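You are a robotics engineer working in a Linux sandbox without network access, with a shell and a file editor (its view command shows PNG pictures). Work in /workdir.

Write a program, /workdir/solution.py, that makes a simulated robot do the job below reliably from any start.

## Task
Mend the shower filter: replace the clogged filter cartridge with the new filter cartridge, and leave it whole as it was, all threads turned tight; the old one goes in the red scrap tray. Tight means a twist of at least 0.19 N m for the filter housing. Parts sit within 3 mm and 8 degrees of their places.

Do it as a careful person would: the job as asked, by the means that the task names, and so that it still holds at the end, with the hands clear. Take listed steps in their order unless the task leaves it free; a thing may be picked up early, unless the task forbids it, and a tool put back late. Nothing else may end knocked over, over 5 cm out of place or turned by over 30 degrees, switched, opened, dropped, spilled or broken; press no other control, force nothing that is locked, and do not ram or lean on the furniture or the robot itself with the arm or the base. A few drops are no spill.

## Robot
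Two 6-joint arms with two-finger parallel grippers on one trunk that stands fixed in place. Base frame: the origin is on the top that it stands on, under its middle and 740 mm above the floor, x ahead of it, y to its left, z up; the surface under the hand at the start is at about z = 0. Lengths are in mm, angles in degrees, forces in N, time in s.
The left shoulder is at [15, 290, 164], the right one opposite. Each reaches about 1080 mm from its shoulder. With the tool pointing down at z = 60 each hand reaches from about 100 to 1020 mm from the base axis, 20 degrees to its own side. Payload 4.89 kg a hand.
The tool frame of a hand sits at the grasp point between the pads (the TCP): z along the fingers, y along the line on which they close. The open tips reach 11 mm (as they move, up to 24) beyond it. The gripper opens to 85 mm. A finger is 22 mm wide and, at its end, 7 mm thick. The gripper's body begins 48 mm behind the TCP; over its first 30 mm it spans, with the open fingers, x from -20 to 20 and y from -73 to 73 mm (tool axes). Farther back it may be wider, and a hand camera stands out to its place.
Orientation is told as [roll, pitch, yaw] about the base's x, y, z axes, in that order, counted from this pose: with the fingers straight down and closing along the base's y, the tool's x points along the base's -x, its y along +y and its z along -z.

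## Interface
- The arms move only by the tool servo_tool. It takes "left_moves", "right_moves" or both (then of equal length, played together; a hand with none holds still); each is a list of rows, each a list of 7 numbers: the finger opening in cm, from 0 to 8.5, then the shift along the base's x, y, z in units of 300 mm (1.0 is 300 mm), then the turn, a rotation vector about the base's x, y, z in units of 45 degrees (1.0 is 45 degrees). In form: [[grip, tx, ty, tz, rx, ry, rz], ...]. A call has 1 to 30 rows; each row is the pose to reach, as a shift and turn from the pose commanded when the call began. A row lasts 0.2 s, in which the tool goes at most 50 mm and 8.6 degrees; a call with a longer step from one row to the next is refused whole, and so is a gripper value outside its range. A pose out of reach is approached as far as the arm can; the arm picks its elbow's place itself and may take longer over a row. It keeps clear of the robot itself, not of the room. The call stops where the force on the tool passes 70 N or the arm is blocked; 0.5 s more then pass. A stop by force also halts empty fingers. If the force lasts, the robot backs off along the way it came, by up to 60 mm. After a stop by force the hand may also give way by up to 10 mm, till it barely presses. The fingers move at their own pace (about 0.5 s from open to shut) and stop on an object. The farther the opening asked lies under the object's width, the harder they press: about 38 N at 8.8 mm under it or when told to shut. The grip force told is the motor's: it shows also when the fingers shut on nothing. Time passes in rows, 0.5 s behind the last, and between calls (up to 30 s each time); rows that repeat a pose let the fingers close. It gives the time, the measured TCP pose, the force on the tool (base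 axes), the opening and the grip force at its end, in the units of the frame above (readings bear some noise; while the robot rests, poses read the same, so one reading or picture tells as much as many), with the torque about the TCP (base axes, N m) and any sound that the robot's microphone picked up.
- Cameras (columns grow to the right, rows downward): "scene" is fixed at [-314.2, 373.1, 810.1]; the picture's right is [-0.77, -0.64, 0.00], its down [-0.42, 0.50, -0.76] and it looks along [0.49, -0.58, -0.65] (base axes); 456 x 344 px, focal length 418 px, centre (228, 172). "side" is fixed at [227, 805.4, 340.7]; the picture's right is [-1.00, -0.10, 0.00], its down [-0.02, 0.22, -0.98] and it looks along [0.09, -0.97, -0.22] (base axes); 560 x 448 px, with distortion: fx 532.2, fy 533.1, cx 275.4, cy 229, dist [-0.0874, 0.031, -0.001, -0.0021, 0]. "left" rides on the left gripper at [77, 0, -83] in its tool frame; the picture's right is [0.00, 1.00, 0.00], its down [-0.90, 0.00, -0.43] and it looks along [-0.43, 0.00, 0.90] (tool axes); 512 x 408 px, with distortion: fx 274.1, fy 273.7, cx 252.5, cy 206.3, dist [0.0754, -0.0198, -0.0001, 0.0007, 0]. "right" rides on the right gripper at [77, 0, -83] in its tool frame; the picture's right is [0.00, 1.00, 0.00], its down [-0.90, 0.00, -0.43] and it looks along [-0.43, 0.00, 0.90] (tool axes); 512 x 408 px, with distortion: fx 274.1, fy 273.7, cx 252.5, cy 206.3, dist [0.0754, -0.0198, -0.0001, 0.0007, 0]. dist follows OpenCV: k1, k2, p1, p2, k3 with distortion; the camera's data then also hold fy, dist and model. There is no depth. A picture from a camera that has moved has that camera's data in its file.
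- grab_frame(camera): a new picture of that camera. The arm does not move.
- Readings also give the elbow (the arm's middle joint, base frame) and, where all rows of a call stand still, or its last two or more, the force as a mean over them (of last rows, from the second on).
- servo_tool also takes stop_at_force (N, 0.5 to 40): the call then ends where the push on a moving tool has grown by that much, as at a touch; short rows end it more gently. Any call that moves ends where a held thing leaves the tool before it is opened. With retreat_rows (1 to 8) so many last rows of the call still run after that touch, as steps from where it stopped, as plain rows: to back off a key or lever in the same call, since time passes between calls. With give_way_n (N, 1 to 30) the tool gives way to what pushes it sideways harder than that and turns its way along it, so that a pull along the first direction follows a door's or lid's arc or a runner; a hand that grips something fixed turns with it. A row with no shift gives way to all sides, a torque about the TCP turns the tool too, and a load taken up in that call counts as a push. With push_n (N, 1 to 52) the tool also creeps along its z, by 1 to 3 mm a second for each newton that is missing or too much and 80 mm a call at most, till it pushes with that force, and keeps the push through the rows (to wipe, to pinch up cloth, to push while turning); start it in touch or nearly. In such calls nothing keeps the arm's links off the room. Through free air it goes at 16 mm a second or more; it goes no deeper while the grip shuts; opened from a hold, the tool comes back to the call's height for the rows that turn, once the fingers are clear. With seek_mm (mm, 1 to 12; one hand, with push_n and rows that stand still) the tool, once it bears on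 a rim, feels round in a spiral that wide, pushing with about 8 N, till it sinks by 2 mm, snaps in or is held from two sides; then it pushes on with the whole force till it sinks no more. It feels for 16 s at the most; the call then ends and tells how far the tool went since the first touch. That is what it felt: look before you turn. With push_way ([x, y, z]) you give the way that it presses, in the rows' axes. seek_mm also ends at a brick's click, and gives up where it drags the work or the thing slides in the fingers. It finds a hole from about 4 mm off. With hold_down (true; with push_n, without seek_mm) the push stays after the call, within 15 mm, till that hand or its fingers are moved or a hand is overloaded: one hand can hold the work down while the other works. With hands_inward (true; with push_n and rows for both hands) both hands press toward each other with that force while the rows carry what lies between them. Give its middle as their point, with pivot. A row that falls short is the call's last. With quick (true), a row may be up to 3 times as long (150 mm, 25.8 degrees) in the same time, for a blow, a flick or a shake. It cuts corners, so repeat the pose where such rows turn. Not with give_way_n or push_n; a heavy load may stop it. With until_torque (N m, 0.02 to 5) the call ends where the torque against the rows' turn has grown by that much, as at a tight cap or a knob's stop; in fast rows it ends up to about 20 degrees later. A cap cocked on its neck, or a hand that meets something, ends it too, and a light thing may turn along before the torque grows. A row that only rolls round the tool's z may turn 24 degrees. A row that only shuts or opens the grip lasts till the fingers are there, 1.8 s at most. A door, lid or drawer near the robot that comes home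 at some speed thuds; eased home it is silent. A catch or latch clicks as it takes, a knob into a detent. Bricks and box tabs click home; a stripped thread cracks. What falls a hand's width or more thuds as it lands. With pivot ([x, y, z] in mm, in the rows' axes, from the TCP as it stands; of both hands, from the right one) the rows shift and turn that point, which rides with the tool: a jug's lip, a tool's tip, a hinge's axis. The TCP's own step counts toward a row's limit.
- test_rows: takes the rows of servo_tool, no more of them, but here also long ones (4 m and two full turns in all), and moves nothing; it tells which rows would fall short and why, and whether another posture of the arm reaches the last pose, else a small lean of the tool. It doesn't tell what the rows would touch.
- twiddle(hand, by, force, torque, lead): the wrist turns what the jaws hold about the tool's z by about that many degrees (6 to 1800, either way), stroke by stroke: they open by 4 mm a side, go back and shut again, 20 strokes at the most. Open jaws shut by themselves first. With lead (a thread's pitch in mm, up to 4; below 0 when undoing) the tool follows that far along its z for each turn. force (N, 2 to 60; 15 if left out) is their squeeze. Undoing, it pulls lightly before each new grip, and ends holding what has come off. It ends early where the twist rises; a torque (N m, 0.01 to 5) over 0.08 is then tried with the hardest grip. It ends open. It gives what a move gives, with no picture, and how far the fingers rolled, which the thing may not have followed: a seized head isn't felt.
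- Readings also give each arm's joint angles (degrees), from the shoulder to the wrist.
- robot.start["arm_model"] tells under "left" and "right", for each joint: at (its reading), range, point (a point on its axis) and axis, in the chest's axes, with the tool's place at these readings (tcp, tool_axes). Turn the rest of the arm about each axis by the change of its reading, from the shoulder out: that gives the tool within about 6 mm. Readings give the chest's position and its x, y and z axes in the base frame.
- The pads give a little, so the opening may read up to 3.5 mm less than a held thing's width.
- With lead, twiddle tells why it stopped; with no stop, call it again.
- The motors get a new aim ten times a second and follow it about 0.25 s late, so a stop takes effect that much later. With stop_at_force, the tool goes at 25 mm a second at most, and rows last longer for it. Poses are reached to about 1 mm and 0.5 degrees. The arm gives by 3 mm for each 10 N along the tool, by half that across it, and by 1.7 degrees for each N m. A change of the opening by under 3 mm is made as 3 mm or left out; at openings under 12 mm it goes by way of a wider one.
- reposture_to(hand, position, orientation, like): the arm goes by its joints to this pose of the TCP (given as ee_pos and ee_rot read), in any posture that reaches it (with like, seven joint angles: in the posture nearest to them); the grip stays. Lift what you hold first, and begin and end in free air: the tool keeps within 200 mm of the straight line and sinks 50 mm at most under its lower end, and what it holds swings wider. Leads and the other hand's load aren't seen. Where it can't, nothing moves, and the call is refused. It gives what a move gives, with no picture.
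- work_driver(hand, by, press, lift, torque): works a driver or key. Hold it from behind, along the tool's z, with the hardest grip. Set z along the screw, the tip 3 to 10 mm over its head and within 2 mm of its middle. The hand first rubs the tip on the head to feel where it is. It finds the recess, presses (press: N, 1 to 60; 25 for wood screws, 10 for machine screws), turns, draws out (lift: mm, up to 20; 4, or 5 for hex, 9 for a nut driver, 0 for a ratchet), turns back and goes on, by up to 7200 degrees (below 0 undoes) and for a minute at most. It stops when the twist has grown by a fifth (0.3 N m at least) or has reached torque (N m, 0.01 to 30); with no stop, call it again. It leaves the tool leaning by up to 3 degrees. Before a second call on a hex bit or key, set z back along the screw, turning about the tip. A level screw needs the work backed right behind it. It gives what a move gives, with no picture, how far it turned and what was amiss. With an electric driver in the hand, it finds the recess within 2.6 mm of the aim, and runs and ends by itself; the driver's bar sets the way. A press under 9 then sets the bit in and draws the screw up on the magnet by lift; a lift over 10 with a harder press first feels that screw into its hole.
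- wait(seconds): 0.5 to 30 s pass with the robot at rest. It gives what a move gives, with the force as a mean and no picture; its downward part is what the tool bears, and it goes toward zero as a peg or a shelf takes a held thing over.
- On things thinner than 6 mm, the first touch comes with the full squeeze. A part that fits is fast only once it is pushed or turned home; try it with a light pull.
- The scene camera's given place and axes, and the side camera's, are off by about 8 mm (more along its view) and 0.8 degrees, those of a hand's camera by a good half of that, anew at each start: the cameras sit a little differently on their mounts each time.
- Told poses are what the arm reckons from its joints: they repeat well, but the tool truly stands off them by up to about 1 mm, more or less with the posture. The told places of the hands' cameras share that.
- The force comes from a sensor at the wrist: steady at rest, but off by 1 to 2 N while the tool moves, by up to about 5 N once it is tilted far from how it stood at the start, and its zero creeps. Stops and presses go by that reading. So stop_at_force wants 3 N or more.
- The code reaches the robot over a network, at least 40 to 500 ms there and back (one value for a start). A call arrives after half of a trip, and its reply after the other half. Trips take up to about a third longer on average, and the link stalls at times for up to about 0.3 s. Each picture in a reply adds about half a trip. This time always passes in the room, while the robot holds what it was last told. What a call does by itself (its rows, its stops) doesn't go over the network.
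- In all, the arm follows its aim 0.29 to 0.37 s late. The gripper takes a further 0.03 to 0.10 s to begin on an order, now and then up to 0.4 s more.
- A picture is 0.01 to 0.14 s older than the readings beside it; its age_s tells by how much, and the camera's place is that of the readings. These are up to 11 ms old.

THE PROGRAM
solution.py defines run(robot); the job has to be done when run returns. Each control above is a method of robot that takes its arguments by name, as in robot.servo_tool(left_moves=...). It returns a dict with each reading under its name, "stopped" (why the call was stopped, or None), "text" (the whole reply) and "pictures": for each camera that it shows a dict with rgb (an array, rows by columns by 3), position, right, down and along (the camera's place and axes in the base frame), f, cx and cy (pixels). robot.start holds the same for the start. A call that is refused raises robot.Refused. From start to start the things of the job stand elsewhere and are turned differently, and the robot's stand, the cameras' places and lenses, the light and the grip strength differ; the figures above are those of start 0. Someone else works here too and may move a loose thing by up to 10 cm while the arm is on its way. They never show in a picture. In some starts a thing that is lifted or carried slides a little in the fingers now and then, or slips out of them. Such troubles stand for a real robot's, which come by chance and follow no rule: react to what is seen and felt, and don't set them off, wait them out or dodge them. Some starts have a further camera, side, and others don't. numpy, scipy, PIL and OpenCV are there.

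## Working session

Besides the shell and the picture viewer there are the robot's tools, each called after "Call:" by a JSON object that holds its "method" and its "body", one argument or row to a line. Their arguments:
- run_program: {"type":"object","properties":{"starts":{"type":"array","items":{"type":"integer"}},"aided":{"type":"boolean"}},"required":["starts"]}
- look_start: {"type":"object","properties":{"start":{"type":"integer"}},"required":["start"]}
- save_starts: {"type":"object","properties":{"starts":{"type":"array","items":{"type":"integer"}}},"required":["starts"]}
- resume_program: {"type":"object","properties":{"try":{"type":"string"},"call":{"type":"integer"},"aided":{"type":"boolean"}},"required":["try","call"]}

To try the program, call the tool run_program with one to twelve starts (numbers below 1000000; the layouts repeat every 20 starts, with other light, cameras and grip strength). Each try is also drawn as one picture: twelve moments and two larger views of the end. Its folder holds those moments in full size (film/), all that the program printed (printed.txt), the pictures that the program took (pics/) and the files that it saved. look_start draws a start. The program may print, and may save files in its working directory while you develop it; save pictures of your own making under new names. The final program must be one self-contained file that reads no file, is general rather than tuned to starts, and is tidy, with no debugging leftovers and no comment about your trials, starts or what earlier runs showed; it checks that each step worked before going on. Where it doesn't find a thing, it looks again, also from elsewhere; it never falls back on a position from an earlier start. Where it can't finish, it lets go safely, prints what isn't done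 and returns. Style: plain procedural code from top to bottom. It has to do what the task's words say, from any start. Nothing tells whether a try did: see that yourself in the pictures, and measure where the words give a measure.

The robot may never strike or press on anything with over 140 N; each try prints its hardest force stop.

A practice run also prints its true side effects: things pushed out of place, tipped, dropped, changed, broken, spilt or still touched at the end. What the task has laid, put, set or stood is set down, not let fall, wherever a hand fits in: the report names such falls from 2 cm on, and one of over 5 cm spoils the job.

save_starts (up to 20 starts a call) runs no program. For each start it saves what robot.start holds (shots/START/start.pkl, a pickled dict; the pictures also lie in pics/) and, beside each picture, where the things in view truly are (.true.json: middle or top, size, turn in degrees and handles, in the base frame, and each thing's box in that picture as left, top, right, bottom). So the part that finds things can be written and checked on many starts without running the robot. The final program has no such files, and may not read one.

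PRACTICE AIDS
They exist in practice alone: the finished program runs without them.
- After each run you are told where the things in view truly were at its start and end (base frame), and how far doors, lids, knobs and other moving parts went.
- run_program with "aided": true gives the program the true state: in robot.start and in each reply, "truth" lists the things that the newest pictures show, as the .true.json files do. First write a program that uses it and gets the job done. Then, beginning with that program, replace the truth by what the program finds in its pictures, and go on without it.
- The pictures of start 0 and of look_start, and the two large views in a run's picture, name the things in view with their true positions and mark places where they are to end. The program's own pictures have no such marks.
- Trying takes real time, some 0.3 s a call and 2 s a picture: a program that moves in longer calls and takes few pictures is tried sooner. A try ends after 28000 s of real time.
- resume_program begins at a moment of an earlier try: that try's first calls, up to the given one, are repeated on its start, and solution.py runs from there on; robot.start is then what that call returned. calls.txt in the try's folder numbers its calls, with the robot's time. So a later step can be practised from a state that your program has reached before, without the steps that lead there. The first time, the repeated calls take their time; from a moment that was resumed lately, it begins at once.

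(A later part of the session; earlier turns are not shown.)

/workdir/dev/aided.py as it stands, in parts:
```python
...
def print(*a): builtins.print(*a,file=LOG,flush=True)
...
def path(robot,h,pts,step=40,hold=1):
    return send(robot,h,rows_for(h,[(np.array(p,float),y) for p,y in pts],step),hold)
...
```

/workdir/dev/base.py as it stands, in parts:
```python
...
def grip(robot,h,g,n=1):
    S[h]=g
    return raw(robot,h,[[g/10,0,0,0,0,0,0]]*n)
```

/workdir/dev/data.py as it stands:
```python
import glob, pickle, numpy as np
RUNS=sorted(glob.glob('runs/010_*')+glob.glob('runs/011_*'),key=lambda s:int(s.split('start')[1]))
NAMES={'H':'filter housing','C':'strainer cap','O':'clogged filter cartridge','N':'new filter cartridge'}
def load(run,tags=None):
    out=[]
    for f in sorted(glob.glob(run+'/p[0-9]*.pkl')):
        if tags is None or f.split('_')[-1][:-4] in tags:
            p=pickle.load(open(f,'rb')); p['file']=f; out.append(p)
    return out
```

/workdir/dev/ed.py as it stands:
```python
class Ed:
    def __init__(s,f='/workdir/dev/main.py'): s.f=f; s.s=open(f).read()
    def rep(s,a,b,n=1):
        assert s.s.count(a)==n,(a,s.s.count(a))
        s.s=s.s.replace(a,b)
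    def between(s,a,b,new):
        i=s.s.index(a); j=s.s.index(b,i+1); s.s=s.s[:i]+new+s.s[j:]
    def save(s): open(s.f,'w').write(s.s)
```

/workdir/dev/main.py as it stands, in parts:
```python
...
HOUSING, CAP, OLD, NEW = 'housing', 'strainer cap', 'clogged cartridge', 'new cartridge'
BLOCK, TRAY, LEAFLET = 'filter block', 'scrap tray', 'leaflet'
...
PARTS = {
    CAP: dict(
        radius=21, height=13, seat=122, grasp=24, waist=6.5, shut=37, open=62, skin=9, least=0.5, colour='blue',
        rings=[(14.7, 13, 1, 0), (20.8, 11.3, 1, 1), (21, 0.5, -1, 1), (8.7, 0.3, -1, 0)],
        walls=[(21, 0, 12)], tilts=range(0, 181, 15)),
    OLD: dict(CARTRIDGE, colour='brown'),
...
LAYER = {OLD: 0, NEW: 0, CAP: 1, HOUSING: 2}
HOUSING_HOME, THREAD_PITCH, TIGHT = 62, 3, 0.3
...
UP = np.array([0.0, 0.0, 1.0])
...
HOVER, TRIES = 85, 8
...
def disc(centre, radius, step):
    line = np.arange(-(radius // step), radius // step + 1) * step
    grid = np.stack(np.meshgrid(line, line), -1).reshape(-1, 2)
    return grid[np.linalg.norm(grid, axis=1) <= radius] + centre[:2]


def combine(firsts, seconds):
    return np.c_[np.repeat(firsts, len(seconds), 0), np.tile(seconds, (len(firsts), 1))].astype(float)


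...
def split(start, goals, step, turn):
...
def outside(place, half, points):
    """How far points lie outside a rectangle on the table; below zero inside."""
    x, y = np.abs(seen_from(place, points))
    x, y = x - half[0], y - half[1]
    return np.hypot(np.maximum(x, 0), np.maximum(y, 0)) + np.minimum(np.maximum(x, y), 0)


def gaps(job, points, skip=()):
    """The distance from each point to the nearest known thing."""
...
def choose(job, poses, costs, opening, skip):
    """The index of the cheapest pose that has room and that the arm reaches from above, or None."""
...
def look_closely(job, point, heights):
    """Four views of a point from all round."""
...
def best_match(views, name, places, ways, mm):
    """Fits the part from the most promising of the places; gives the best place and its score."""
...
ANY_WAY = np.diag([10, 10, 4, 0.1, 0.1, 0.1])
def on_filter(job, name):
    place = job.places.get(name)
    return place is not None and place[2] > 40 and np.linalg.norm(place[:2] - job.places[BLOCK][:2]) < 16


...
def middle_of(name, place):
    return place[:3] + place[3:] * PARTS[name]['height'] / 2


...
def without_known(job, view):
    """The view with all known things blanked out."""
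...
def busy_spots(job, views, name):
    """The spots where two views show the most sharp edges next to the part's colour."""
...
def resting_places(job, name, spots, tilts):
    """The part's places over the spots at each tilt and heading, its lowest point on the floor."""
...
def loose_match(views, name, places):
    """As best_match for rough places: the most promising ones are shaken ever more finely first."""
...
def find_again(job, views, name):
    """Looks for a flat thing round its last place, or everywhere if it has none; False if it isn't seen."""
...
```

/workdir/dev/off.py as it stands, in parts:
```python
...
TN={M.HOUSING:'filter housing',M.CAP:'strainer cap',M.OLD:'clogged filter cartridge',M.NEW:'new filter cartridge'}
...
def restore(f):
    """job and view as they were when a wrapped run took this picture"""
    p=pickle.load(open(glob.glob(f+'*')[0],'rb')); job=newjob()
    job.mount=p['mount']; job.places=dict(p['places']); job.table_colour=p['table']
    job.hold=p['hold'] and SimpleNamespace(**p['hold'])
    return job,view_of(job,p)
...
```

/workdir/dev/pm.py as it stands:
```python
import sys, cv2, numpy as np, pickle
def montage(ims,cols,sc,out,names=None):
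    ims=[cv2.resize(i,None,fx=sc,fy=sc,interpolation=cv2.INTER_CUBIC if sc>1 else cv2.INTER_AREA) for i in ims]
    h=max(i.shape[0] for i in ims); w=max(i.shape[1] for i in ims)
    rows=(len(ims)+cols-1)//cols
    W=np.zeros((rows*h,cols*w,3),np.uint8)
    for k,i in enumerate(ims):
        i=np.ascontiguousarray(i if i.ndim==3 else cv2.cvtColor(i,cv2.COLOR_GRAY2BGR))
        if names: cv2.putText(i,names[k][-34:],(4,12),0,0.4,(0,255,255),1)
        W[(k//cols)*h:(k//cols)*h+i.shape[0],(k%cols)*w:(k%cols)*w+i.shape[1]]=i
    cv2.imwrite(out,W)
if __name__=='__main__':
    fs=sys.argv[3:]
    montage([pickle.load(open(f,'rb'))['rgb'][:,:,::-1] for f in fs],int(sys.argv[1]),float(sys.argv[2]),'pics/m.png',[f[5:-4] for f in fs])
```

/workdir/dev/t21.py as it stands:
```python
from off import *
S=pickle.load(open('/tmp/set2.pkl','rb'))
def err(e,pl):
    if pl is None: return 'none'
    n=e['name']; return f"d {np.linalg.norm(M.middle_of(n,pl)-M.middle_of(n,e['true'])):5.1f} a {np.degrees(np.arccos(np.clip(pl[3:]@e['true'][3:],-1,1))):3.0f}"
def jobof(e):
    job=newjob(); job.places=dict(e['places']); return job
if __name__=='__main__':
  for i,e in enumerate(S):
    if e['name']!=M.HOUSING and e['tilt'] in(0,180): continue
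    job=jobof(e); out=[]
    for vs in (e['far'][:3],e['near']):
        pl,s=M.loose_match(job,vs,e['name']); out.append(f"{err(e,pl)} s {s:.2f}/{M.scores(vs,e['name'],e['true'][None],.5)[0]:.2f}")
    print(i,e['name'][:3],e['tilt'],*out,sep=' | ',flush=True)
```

View /workdir/pics/ghost.png

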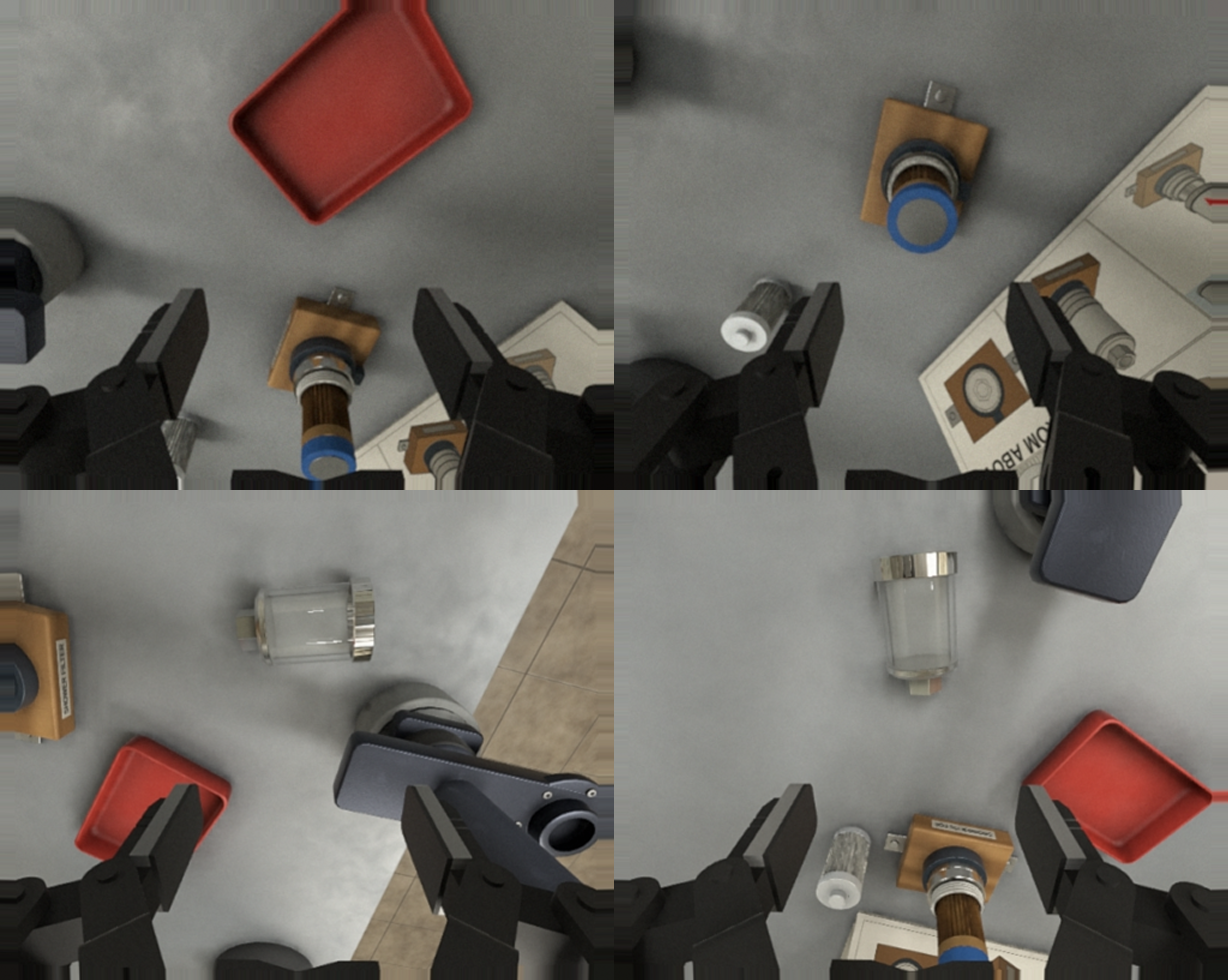

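```bash
cd /workdir/dev; cat > /tmp/e.py <<'EOF'
import sys; sys.path.insert(0,'.')
from ed import Ed
e=Ed()
e.rep("skin=80, least=0.33, colour='any'","skin=7, least=0.33, colour='not red'")
e.rep("""    masks = {'any': g > 0, 'blue': warm < -0.18, 'grey': np.abs(warm) < 0.14,
             'brown': (warm > 0.17) & (yellow > 0.25 * warm), 'red': (warm > 0.25) & (yellow < 0.2 * warm)}
""","""    red = (warm > 0.25) & (yellow < 0.2 * warm)
    masks = {'red': red, 'not red': ~red, 'blue': warm < -0.18, 'grey': np.abs(warm) < 0.14,
             'brown': (warm > 0.17) & (yellow > 0.25 * warm)}
""")
e.rep("HOVER, TRIES = 85, 8","HOVER, TRIES = 85, 12")
e.rep("HOUSING_HOME, THREAD_PITCH, TIGHT = 62, 3, 0.3","BLOCK_TOP, HEAD_TOP, HOUSING_HOME, THREAD_PITCH, TIGHT = 23, 74, 62, 3, 0.3")
e.rep("(outside(place, (45, 72), points), z - 24)","(outside(place, (45, 72), points), z - BLOCK_TOP)")
e.rep("axis=-1) - 34, z - 74)","axis=-1) - 34, z - HEAD_TOP)")
e.between('def choose','    costs = costs - np.minimum(room','''def choose(job, poses, costs, openings, skip):
    """The index of the cheapest pose that has room at all openings and that the arm reaches from above, or None."""
    room = np.inf
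    for middles, radii in (hand_balls(poses, opening) for opening in openings):
        room = np.minimum(room, (gaps(job, middles, skip) - radii).min(1))
        room = np.minimum(room, (middles[..., 2] - radii)[:, 6:].min(1) + 10)
''')
e.rep("best = choose(job, options[:, :5], options[:, 6], opening, skip)","best = choose(job, options[:, :5], options[:, 6], (opening, 2 * part['radius']), skip)")
e.rep("choose(job, poses, 0, 30, [name])","choose(job, poses, 0, [30], [name])")
e.rep("best = choose(job, poses, costs, PARTS[name]['open'], skip)","best = choose(job, poses, costs, (PARTS[name]['open'], job.grip['right']), skip)")
e.rep('''def find_flat(views''','''def flipped(name, places):
    """The places with the part's ends swapped, its body staying where it is."""
    return np.c_[places[:, :3] + 0.9 * PARTS[name]['height'] * places[:, 3:], -places[:, 3:]]


def find_flat(views''')
e.rep('''    for keep, count, mm in ((400, 30, 1.5), (80, 40, 1), (20, 60, 0.6)):
        feet, axes = np.split(places[:keep, None], 2, -1)
''','''    for keep, count, mm in ((400, 30, 1.5), (80, 40, 1), (20, 60, 0.6)):
        best = places[:10]
        places = np.r_[places[:keep], flipped(name, best[(name == CAP) | (np.abs(best[:, 5]) < 0.6)])]
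        feet, axes = np.split(places[:, None], 2, -1)
''')
e.between('def search','    if score > part[','''def perches(job, name):
    """The part's upright places on the filter: on the block, on the head's rim and, if that is free, on its seat."""
    levels = [(80, BLOCK_TOP)]
    if not any(on_filter(job, other) for other in PARTS if LAYER[other] >= LAYER[name]):
        levels.append((24, HEAD_TOP))
        if name != HOUSING or CAP not in job.places:
            levels += [(6, PARTS[name]['seat'] + dz) for dz in range(-9, 27, 3)]
    return np.concatenate([combine(disc(job.places[BLOCK], radius, 3), [np.r_[z, UP]]) for radius, z in levels])


def search(job, views, name, checked):
    """Looks for a part on the filter, then among the things not yet known, and from close by if in doubt."""
    part = PARTS[name]
    place, score = best_match(views, name, perches(job, name), ANY_WAY / 4, 1.5)
    if score < 0.56:
        views = [without_known(job, view) for view in views]
        spots = busy_spots(job, views, name)
        for middle in checked:
            spots = spots[np.linalg.norm(spots - middle[:2], axis=1) > 30]
        tilts = [tilt for tilt in part['tilts'] if tilt % 90 == 0]
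        place, score = loose_match(views, name, resting_places(job, name, spots, tilts))
        if score > 0.15 and (score < 0.6 or abs(place[5]) < 0.995):
            middle = middle_of(name, place)
            checked.append(middle)
            views = [without_known(job, view) for view in look_closely(job, middle, [200] * 4)]
            place, score = loose_match(views, name, resting_places(job, name, disc(middle, 45, 5), part['tilts']))
''')
e.rep("views, found = list(views), {job.hold.name} if job.hold else set()","views, found, checked = list(views), {job.hold.name} if job.hold else set(), {name: [] for name in PARTS}")
e.rep("if search(job, views, name):","if search(job, views, name, checked[name]):")
e.between('def find_again','    if place is not None:\n        job.places[name] = place','''def find_again(job, views, name):
    """Looks for a flat thing round its last place and, given enough views, everywhere; False if it isn't seen."""
    last = job.places.get(name)
    place = None if last is None else find_flat(views, name, last, 115, last[2] + np.arange(-32, 33, 8))
    if place is None and len(views) > 2:
        place = find_flat(views, name)
''')
e.rep('''    if name == CAP and place[5] > 0.9:
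        places = np.r_[places, np.c_[places[:, :3] + places[:, 3:] * PARTS[CAP]['height'], -places[:, 3:]]]
''','''    if name == CAP:
        places = np.r_[places, flipped(CAP, places)]
''')
e.rep("            if len(views) > 2 and name not in job.places:","            if name not in job.places:")
e.save()
EOF
python3 /tmp/e.py; cd ..; awk 'length>120' dev/main.py; cat dev/t24.py; cat dev/set2.py
```

```text
from t21 import *
import sys
half=int(sys.argv[1]); mode=sys.argv[2]; k=0
_lm=M.loose_match
for i,e in enumerate(S):
    n=e['name']
    if mode=='h' and n!=M.HOUSING or mode=='o' and n==M.HOUSING: continue
    k+=1
    if k%2!=half: continue
    job=jobof(e); out=[]; mid=M.middle_of(n,e['true'])
    def lm(vs,n,pl):
        g,s=_lm(vs,n,pl); out.append(f"{len(pl)} {err(e,g)} s {s:.2f}/{M.scores(vs,n,e['true'][None],.5)[0]:.2f}"); return g,s
    M.loose_match=lm; M.look_closely=lambda job,p,h:e['near']
    t=time.time(); M.search(job,e['far'][:3],n)
    print(i,n[:3],e['tilt'],*out,f'{time.time()-t:.0f}s',sep=' | ',flush=True)
from off import *
import os
def true_of(views,n,t):
    P=M.PARTS[n]; mid=np.array(t['centre'],float); a=np.radians(t['tilt'])
    ax=np.array([np.sin(a)*M.level(h)+np.cos(a)*M.UP for h in range(0,360,2)])
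    pls=np.c_[mid-P['height']/2*ax,ax]
    s=sum(M.scores([v],n,pls,1) for v in views)
    return M.fit(views,n,pls[s.argmax()],M.ANY_WAY*0.05)
def slim(v): return {k:x for k,x in v.items() if k not in('p','rgb')}
def entry(run,n,far,near,others=True):
    rs=[restore(run+'/p%02d_'%k) for k in far]; job=rs[-1][0]; fv=[r[1] for r in rs]; nv=[restore(run+'/p%02d_'%k)[1] for k in near]
    t=nv[-1]['p']['truth'][TN[n]]; pl=true_of(nv,n,t)
    places={k:v for k,v in job.places.items() if k!=n}
    return dict(run=run,name=n,tilt=t['tilt'],far=[slim(v) for v in fv],near=[slim(v) for v in nv],true=pl,places=places,table=job.table_colour)
def build():
    S=[]
    for run in sorted(glob.glob('runs/02[01]_*')):
        ks=lambda tag:[int(os.path.basename(f)[1:3]) for f in sorted(glob.glob(f'{run}/p*_{tag}.pkl'))]
        es=[entry(run,n,ks('far'),ks('near'+n[:3])) for n in M.PARTS if ks('near'+n[:3])]
        for e in es: e['places'].update({o['name']:o['true'] for o in es if o is not e})
        S+=es
    for run,n,far,near in [('019_start25',M.OLD,range(24,27),range(27,31)),('019_start26',M.HOUSING,range(10,13),range(13,17)),('019_start31',M.HOUSING,range(10,13),range(13,17)),('019_start31',M.HOUSING,range(56,59),range(59,63))]+EXTRA:
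        S.append(entry('runs/'+run,n,far,near))
    return S
EXTRA=[('019_start31',M.HOUSING,range(65,68),range(68,72)),('016_start6',M.HOUSING,range(72,75),range(75,79))]
if __name__=='__main__':
    S=build(); pickle.dump(S,open('/tmp/set2.pkl','wb'))
    for i,e in enumerate(S):
        print(i,e['run'][5:],e['name'][:3],e['tilt'],M.middle_of(e['name'],e['true']),'far',[round(float(M.scores([v],e['name'],e['true'][None],.5)[0]),2) for v in e['far']],'near',[round(float(M.scores([v],e['name'],e['true'][None],.5)[0]),2) for v in e['near']])
```

```bash
cd /workdir; cat > dev/t29.py <<'EOF'
"""perch scores on lookout triples: for parts elsewhere (false) and perched (true)"""
from off import *
import os,re
half=int(sys.argv[1]); k=0
for run in sorted(glob.glob('runs/028_*')+glob.glob('runs/021_*')):
    fs=sorted(glob.glob(run+'/p*_lookround.pkl'),key=lambda s:int(re.search(r'/p(\d+)_',s)[1])); num=lambda s:int(re.search(r'/p(\d+)_',s)[1])
    seen=0
    for a,b,c in zip(fs,fs[1:],fs[2:]):
        if num(c)-num(a)!=2: continue
        p=pickle.load(open(c,'rb'))
        if abs(p['tcp'][0]-400)>3 or p['tcp'][2]<400: continue
        seen+=1
        if seen>3: break
        k+=1
        if k%2!=half: continue
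        rs=[restore(f) for f in (a,b,c)]; job=rs[-1][0]; vs=[r[1] for r in rs]; out=[]; full=dict(job.places)
        for n in M.PARTS:
            job.places={x:y for x,y in full.items() if x!=n}
            pl,s=M.best_match(vs,n,M.perches(job,n),M.ANY_WAY/4,1.5); t=p['truth'].get(TN[n])
            e=np.linalg.norm(M.middle_of(n,pl)-t['centre']) if t else -1
            out.append(f"{n[:3]} {s:.2f} e{e:.0f}"+(' !!' if s>0.45 and e>5 else ''))
        print(c[5:],*out,sep=' | ',flush=True)
EOF
export OMP_NUM_THREADS=1; (cd dev/.. && PYTHONPATH=dev python3 dev/t29.py 0 > /tmp/a0.txt 2>&1 &) ; PYTHONPATH=dev python3 dev/t29.py 1 > /tmp/a1.txt 2>&1; sleep 15; cat /tmp/a0.txt /tmp/a1.txt | sort
```

```text
    from off import *
    from off import *
    import sys, pickle, glob, time, numpy as np, cv2
    import sys, pickle, glob, time, numpy as np, cv2
  File "/workdir/dev/off.py", line 2, in <module>
  File "/workdir/dev/off.py", line 2, in <module>
  File "/workdir/dev/t29.py", line 2, in <module>
  File "/workdir/dev/t29.py", line 2, in <module>
ModuleNotFoundError: No module named 'cv2'
ModuleNotFoundError: No module named 'cv2'
Traceback (most recent call last):
Traceback (most recent call last):
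```

```bash
cd /workdir; export OMP_NUM_THREADS=1; python3 dev/t29.py 0 > /tmp/a0.txt 2>&1 & python3 dev/t29.py 1 > /tmp/a1.txt 2>&1; wait; cat /tmp/a0.txt /tmp/a1.txt | sort
```

```text
021_start56/p13_lookround.pkl | str 0.92 e1 | clo 0.39 e31 | new 0.56 e124 !! | hou 0.51 e130 !!
021_start56/p22_lookround.pkl | str 0.92 e1 | clo 0.58 e0 | new 0.58 e125 !! | hou 0.50 e126 !!
021_start56/p41_lookround.pkl | str 0.01 e176 | clo 0.20 e157 | new 0.60 e140 !! | hou 0.46 e115 !!
021_start57/p24_lookround.pkl | str 0.01 e198 | clo 0.73 e1 | new 0.35 e119 | hou 0.51 e141 !!
021_start57/p29_lookround.pkl | str 0.01 e166 | clo 0.26 e226 | new 0.49 e112 !! | hou 0.45 e127
021_start57/p41_lookround.pkl | str 0.01 e179 | clo 0.25 e237 | new 0.52 e117 !! | hou 0.47 e128 !!
021_start58/p12_lookround.pkl | str 0.05 e6 | clo 0.28 e61 | new 0.42 e126 | hou 0.67 e1
021_start58/p22_lookround.pkl | str 0.93 e1 | clo 0.63 e11 !! | new 0.44 e127 | hou 0.49 e122 !!
021_start58/p28_lookround.pkl | str 0.01 e195 | clo 0.74 e2 | new 0.39 e119 | hou 0.50 e136 !!
021_start59/p16_lookround.pkl | str 0.91 e1 | clo 0.34 e29 | new 0.54 e120 !! | hou 0.49 e98 !!
021_start59/p22_lookround.pkl | str 0.01 e198 | clo 0.75 e3 | new 0.33 e127 | hou 0.49 e107 !!
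021_start60/p16_lookround.pkl | str 0.01 e22 | clo 0.20 e53 | new 0.42 e141 | hou 0.72 e2
021_start60/p26_lookround.pkl | str 0.93 e2 | clo 0.60 e10 !! | new 0.46 e159 !! | hou 0.51 e159 !!
021_start60/p38_lookround.pkl | str 0.01 e298 | clo 0.23 e177 | new 0.60 e159 !! | hou 0.47 e182 !!
021_start61/p19_lookround.pkl | str 0.01 e219 | clo 0.76 e2 | new 0.35 e286 | hou 0.51 e141 !!
021_start61/p24_lookround.pkl | str 0.01 e200 | clo 0.27 e141 | new 0.61 e284 !! | hou 0.51 e134 !!
021_start61/p50_lookround.pkl | str 0.01 e229 | clo 0.27 e193 | new 0.84 e2 | hou 0.52 e145 !!
021_start62/p13_lookround.pkl | str 0.93 e1 | clo 0.36 e30 | new 0.47 e143 !! | hou 0.48 e124 !!
021_start62/p32_lookround.pkl | str 0.01 e181 | clo 0.29 e285 | new 0.49 e133 !! | hou 0.39 e133
021_start62/p44_lookround.pkl | str 0.01 e159 | clo 0.24 e286 | new 0.79 e2 | hou 0.51 e135 !!
021_start63/p12_lookround.pkl | str 0.93 e1 | clo 0.36 e31 | new 0.48 e151 !! | hou 0.52 e211 !!
021_start63/p22_lookround.pkl | str 0.01 e175 | clo 0.75 e2 | new 0.39 e140 | hou 0.56 e219 !!
021_start63/p34_lookround.pkl | str 0.01 e146 | clo 0.27 e261 | new 0.50 e137 !! | hou 0.46 e210 !!
021_start64/p20_lookround.pkl | str 0.01 e195 | clo 0.76 e2 | new 0.29 e97 | hou 0.54 e158 !!
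021_start64/p25_lookround.pkl | str 0.01 e176 | clo 0.19 e188 | new 0.58 e95 !! | hou 0.50 e152 !!
021_start65/p26_lookround.pkl | str 0.01 e171 | clo 0.20 e71 | new 0.54 e231 !! | hou 0.48 e127 !!
021_start66/p20_lookround.pkl | str 0.01 e195 | clo 0.75 e2 | new 0.34 e120 | hou 0.50 e141 !!
021_start66/p32_lookround.pkl | str 0.01 e176 | clo 0.24 e247 | new 0.61 e112 !! | hou 0.49 e134 !!
021_start66/p37_lookround.pkl | str 0.01 e176 | clo 0.24 e246 | new 0.58 e113 !! | hou 0.49 e129 !!
021_start69/p16_lookround.pkl | str 0.93 e1 | clo 0.34 e30 | new 0.37 e255 | hou 0.53 e236 !!
021_start69/p25_lookround.pkl | str 0.01 e190 | clo 0.75 e1 | new 0.32 e248 | hou 0.56 e237 !!
021_start69/p33_lookround.pkl | str 0.01 e170 | clo 0.20 e227 | new 0.73 e251 !! | hou 0.54 e230 !!
028_start67/p13_lookround.pkl | str 0.92 e1 | clo 0.34 e36 | new 0.45 e222 !! | hou 0.51 e163 !!
028_start67/p25_lookround.pkl | str 0.01 e175 | clo 0.23 e70 | new 0.64 e215 !! | hou 0.51 e164 !!
028_start67/p34_lookround.pkl | str 0.01 e177 | clo 0.24 e76 | new 0.62 e215 !! | hou 0.51 e164 !!
028_start68/p17_lookround.pkl | str 0.93 e1 | clo 0.40 e26 | new 0.47 e183 !! | hou 0.51 e134 !!
028_start68/p22_lookround.pkl | str 0.93 e1 | clo 0.64 e11 !! | new 0.43 e183 | hou 0.51 e134 !!
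028_start70/p20_lookround.pkl | str 0.01 e169 | clo 0.76 e1 | new 0.34 e121 | hou 0.52 e132 !!
028_start70/p29_lookround.pkl | str 0.01 e147 | clo 0.20 e89 | new 0.60 e119 !! | hou 0.49 e125 !!
028_start70/p41_lookround.pkl | str 0.01 e143 | clo 0.21 e202 | new 0.58 e117 !! | hou 0.48 e125 !!
028_start71/p19_lookround.pkl | str 0.04 e53 | clo 0.71 e3 | new 0.34 e161 | hou 0.51 e133 !!
028_start71/p24_lookround.pkl | str 0.02 e52 | clo 0.70 e2 | new 0.30 e158 | hou 0.37 e122
028_start71/p31_lookround.pkl | str 0.00 e52 | clo 0.70 e2 | new 0.27 e159 | hou 0.38 e119
028_start72/p12_lookround.pkl | str 0.01 e22 | clo 0.21 e30 | new 0.34 e148 | hou 0.72 e2
028_start72/p20_lookround.pkl | str 0.92 e1 | clo 0.61 e10 !! | new 0.46 e139 !! | hou 0.51 e133 !!
028_start72/p26_lookround.pkl | str 0.01 e190 | clo 0.74 e2 | new 0.29 e146 | hou 0.55 e138 !!
028_start73/p19_lookround.pkl | str 0.01 e188 | clo 0.71 e2 | new 0.30 e193 | hou 0.57 e167 !!
028_start73/p31_lookround.pkl | str 0.01 e167 | clo 0.22 e187 | new 0.61 e199 !! | hou 0.50 e172 !!
028_start73/p38_lookround.pkl | str 0.01 e163 | clo 0.20 e245 | new 0.62 e169 !! | hou 0.55 e158 !!
028_start74/p20_lookround.pkl | str 0.01 e181 | clo 0.78 e2 | new 0.34 e139 | hou 0.55 e178 !!
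028_start74/p25_lookround.pkl | str 0.01 e161 | clo 0.81 e1 | new 0.48 e140 !! | hou 0.52 e184 !!
028_start74/p52_lookround.pkl | str 0.01 e158 | clo 0.82 e2 | new 0.48 e140 !! | hou 0.53 e183 !!
028_start75/p12_lookround.pkl | str 0.92 e1 | clo 0.32 e32 | new 0.46 e203 !! | hou 0.47 e1119 !!
028_start75/p31_lookround.pkl | str 0.01 e172 | clo 0.73 e3 | new 0.35 e210 | hou 0.50 e1115 !!
028_start75/p48_lookround.pkl | str 0.01 e150 | clo 0.17 e280 | new 0.61 e216 !! | hou 0.52 e1108 !!
028_start76/p19_lookround.pkl | str 0.01 e184 | clo 0.76 e2 | new 0.34 e124 | hou 0.52 e141 !!
028_start76/p24_lookround.pkl | str 0.01 e164 | clo 0.23 e147 | new 0.63 e131 !! | hou 0.46 e128 !!
028_start76/p37_lookround.pkl | str 0.01 e162 | clo 0.22 e220 | new 0.62 e131 !! | hou 0.47 e128 !!
028_start77/p12_lookround.pkl | str 0.93 e1 | clo 0.38 e28 | new 0.50 e122 !! | hou 0.49 e262 !!
028_start77/p28_lookround.pkl | str 0.01 e199 | clo 0.73 e1 | new 0.32 e112 | hou 0.54 e258 !!
028_start78/p12_lookround.pkl | str 0.90 e1 | clo 0.40 e30 | new 0.53 e129 !! | hou 0.51 e229 !!
028_start78/p28_lookround.pkl | str 0.01 e160 | clo 0.30 e137 | new 0.53 e115 !! | hou 0.47 e223 !!
028_start79/p24_lookround.pkl | str 0.01 e234 | clo 0.73 e2 | new 0.38 e127 | hou 0.48 e140 !!
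028_start79/p36_lookround.pkl | str 0.01 e218 | clo 0.23 e165 | new 0.54 e126 !! | hou 0.48 e140 !!
```

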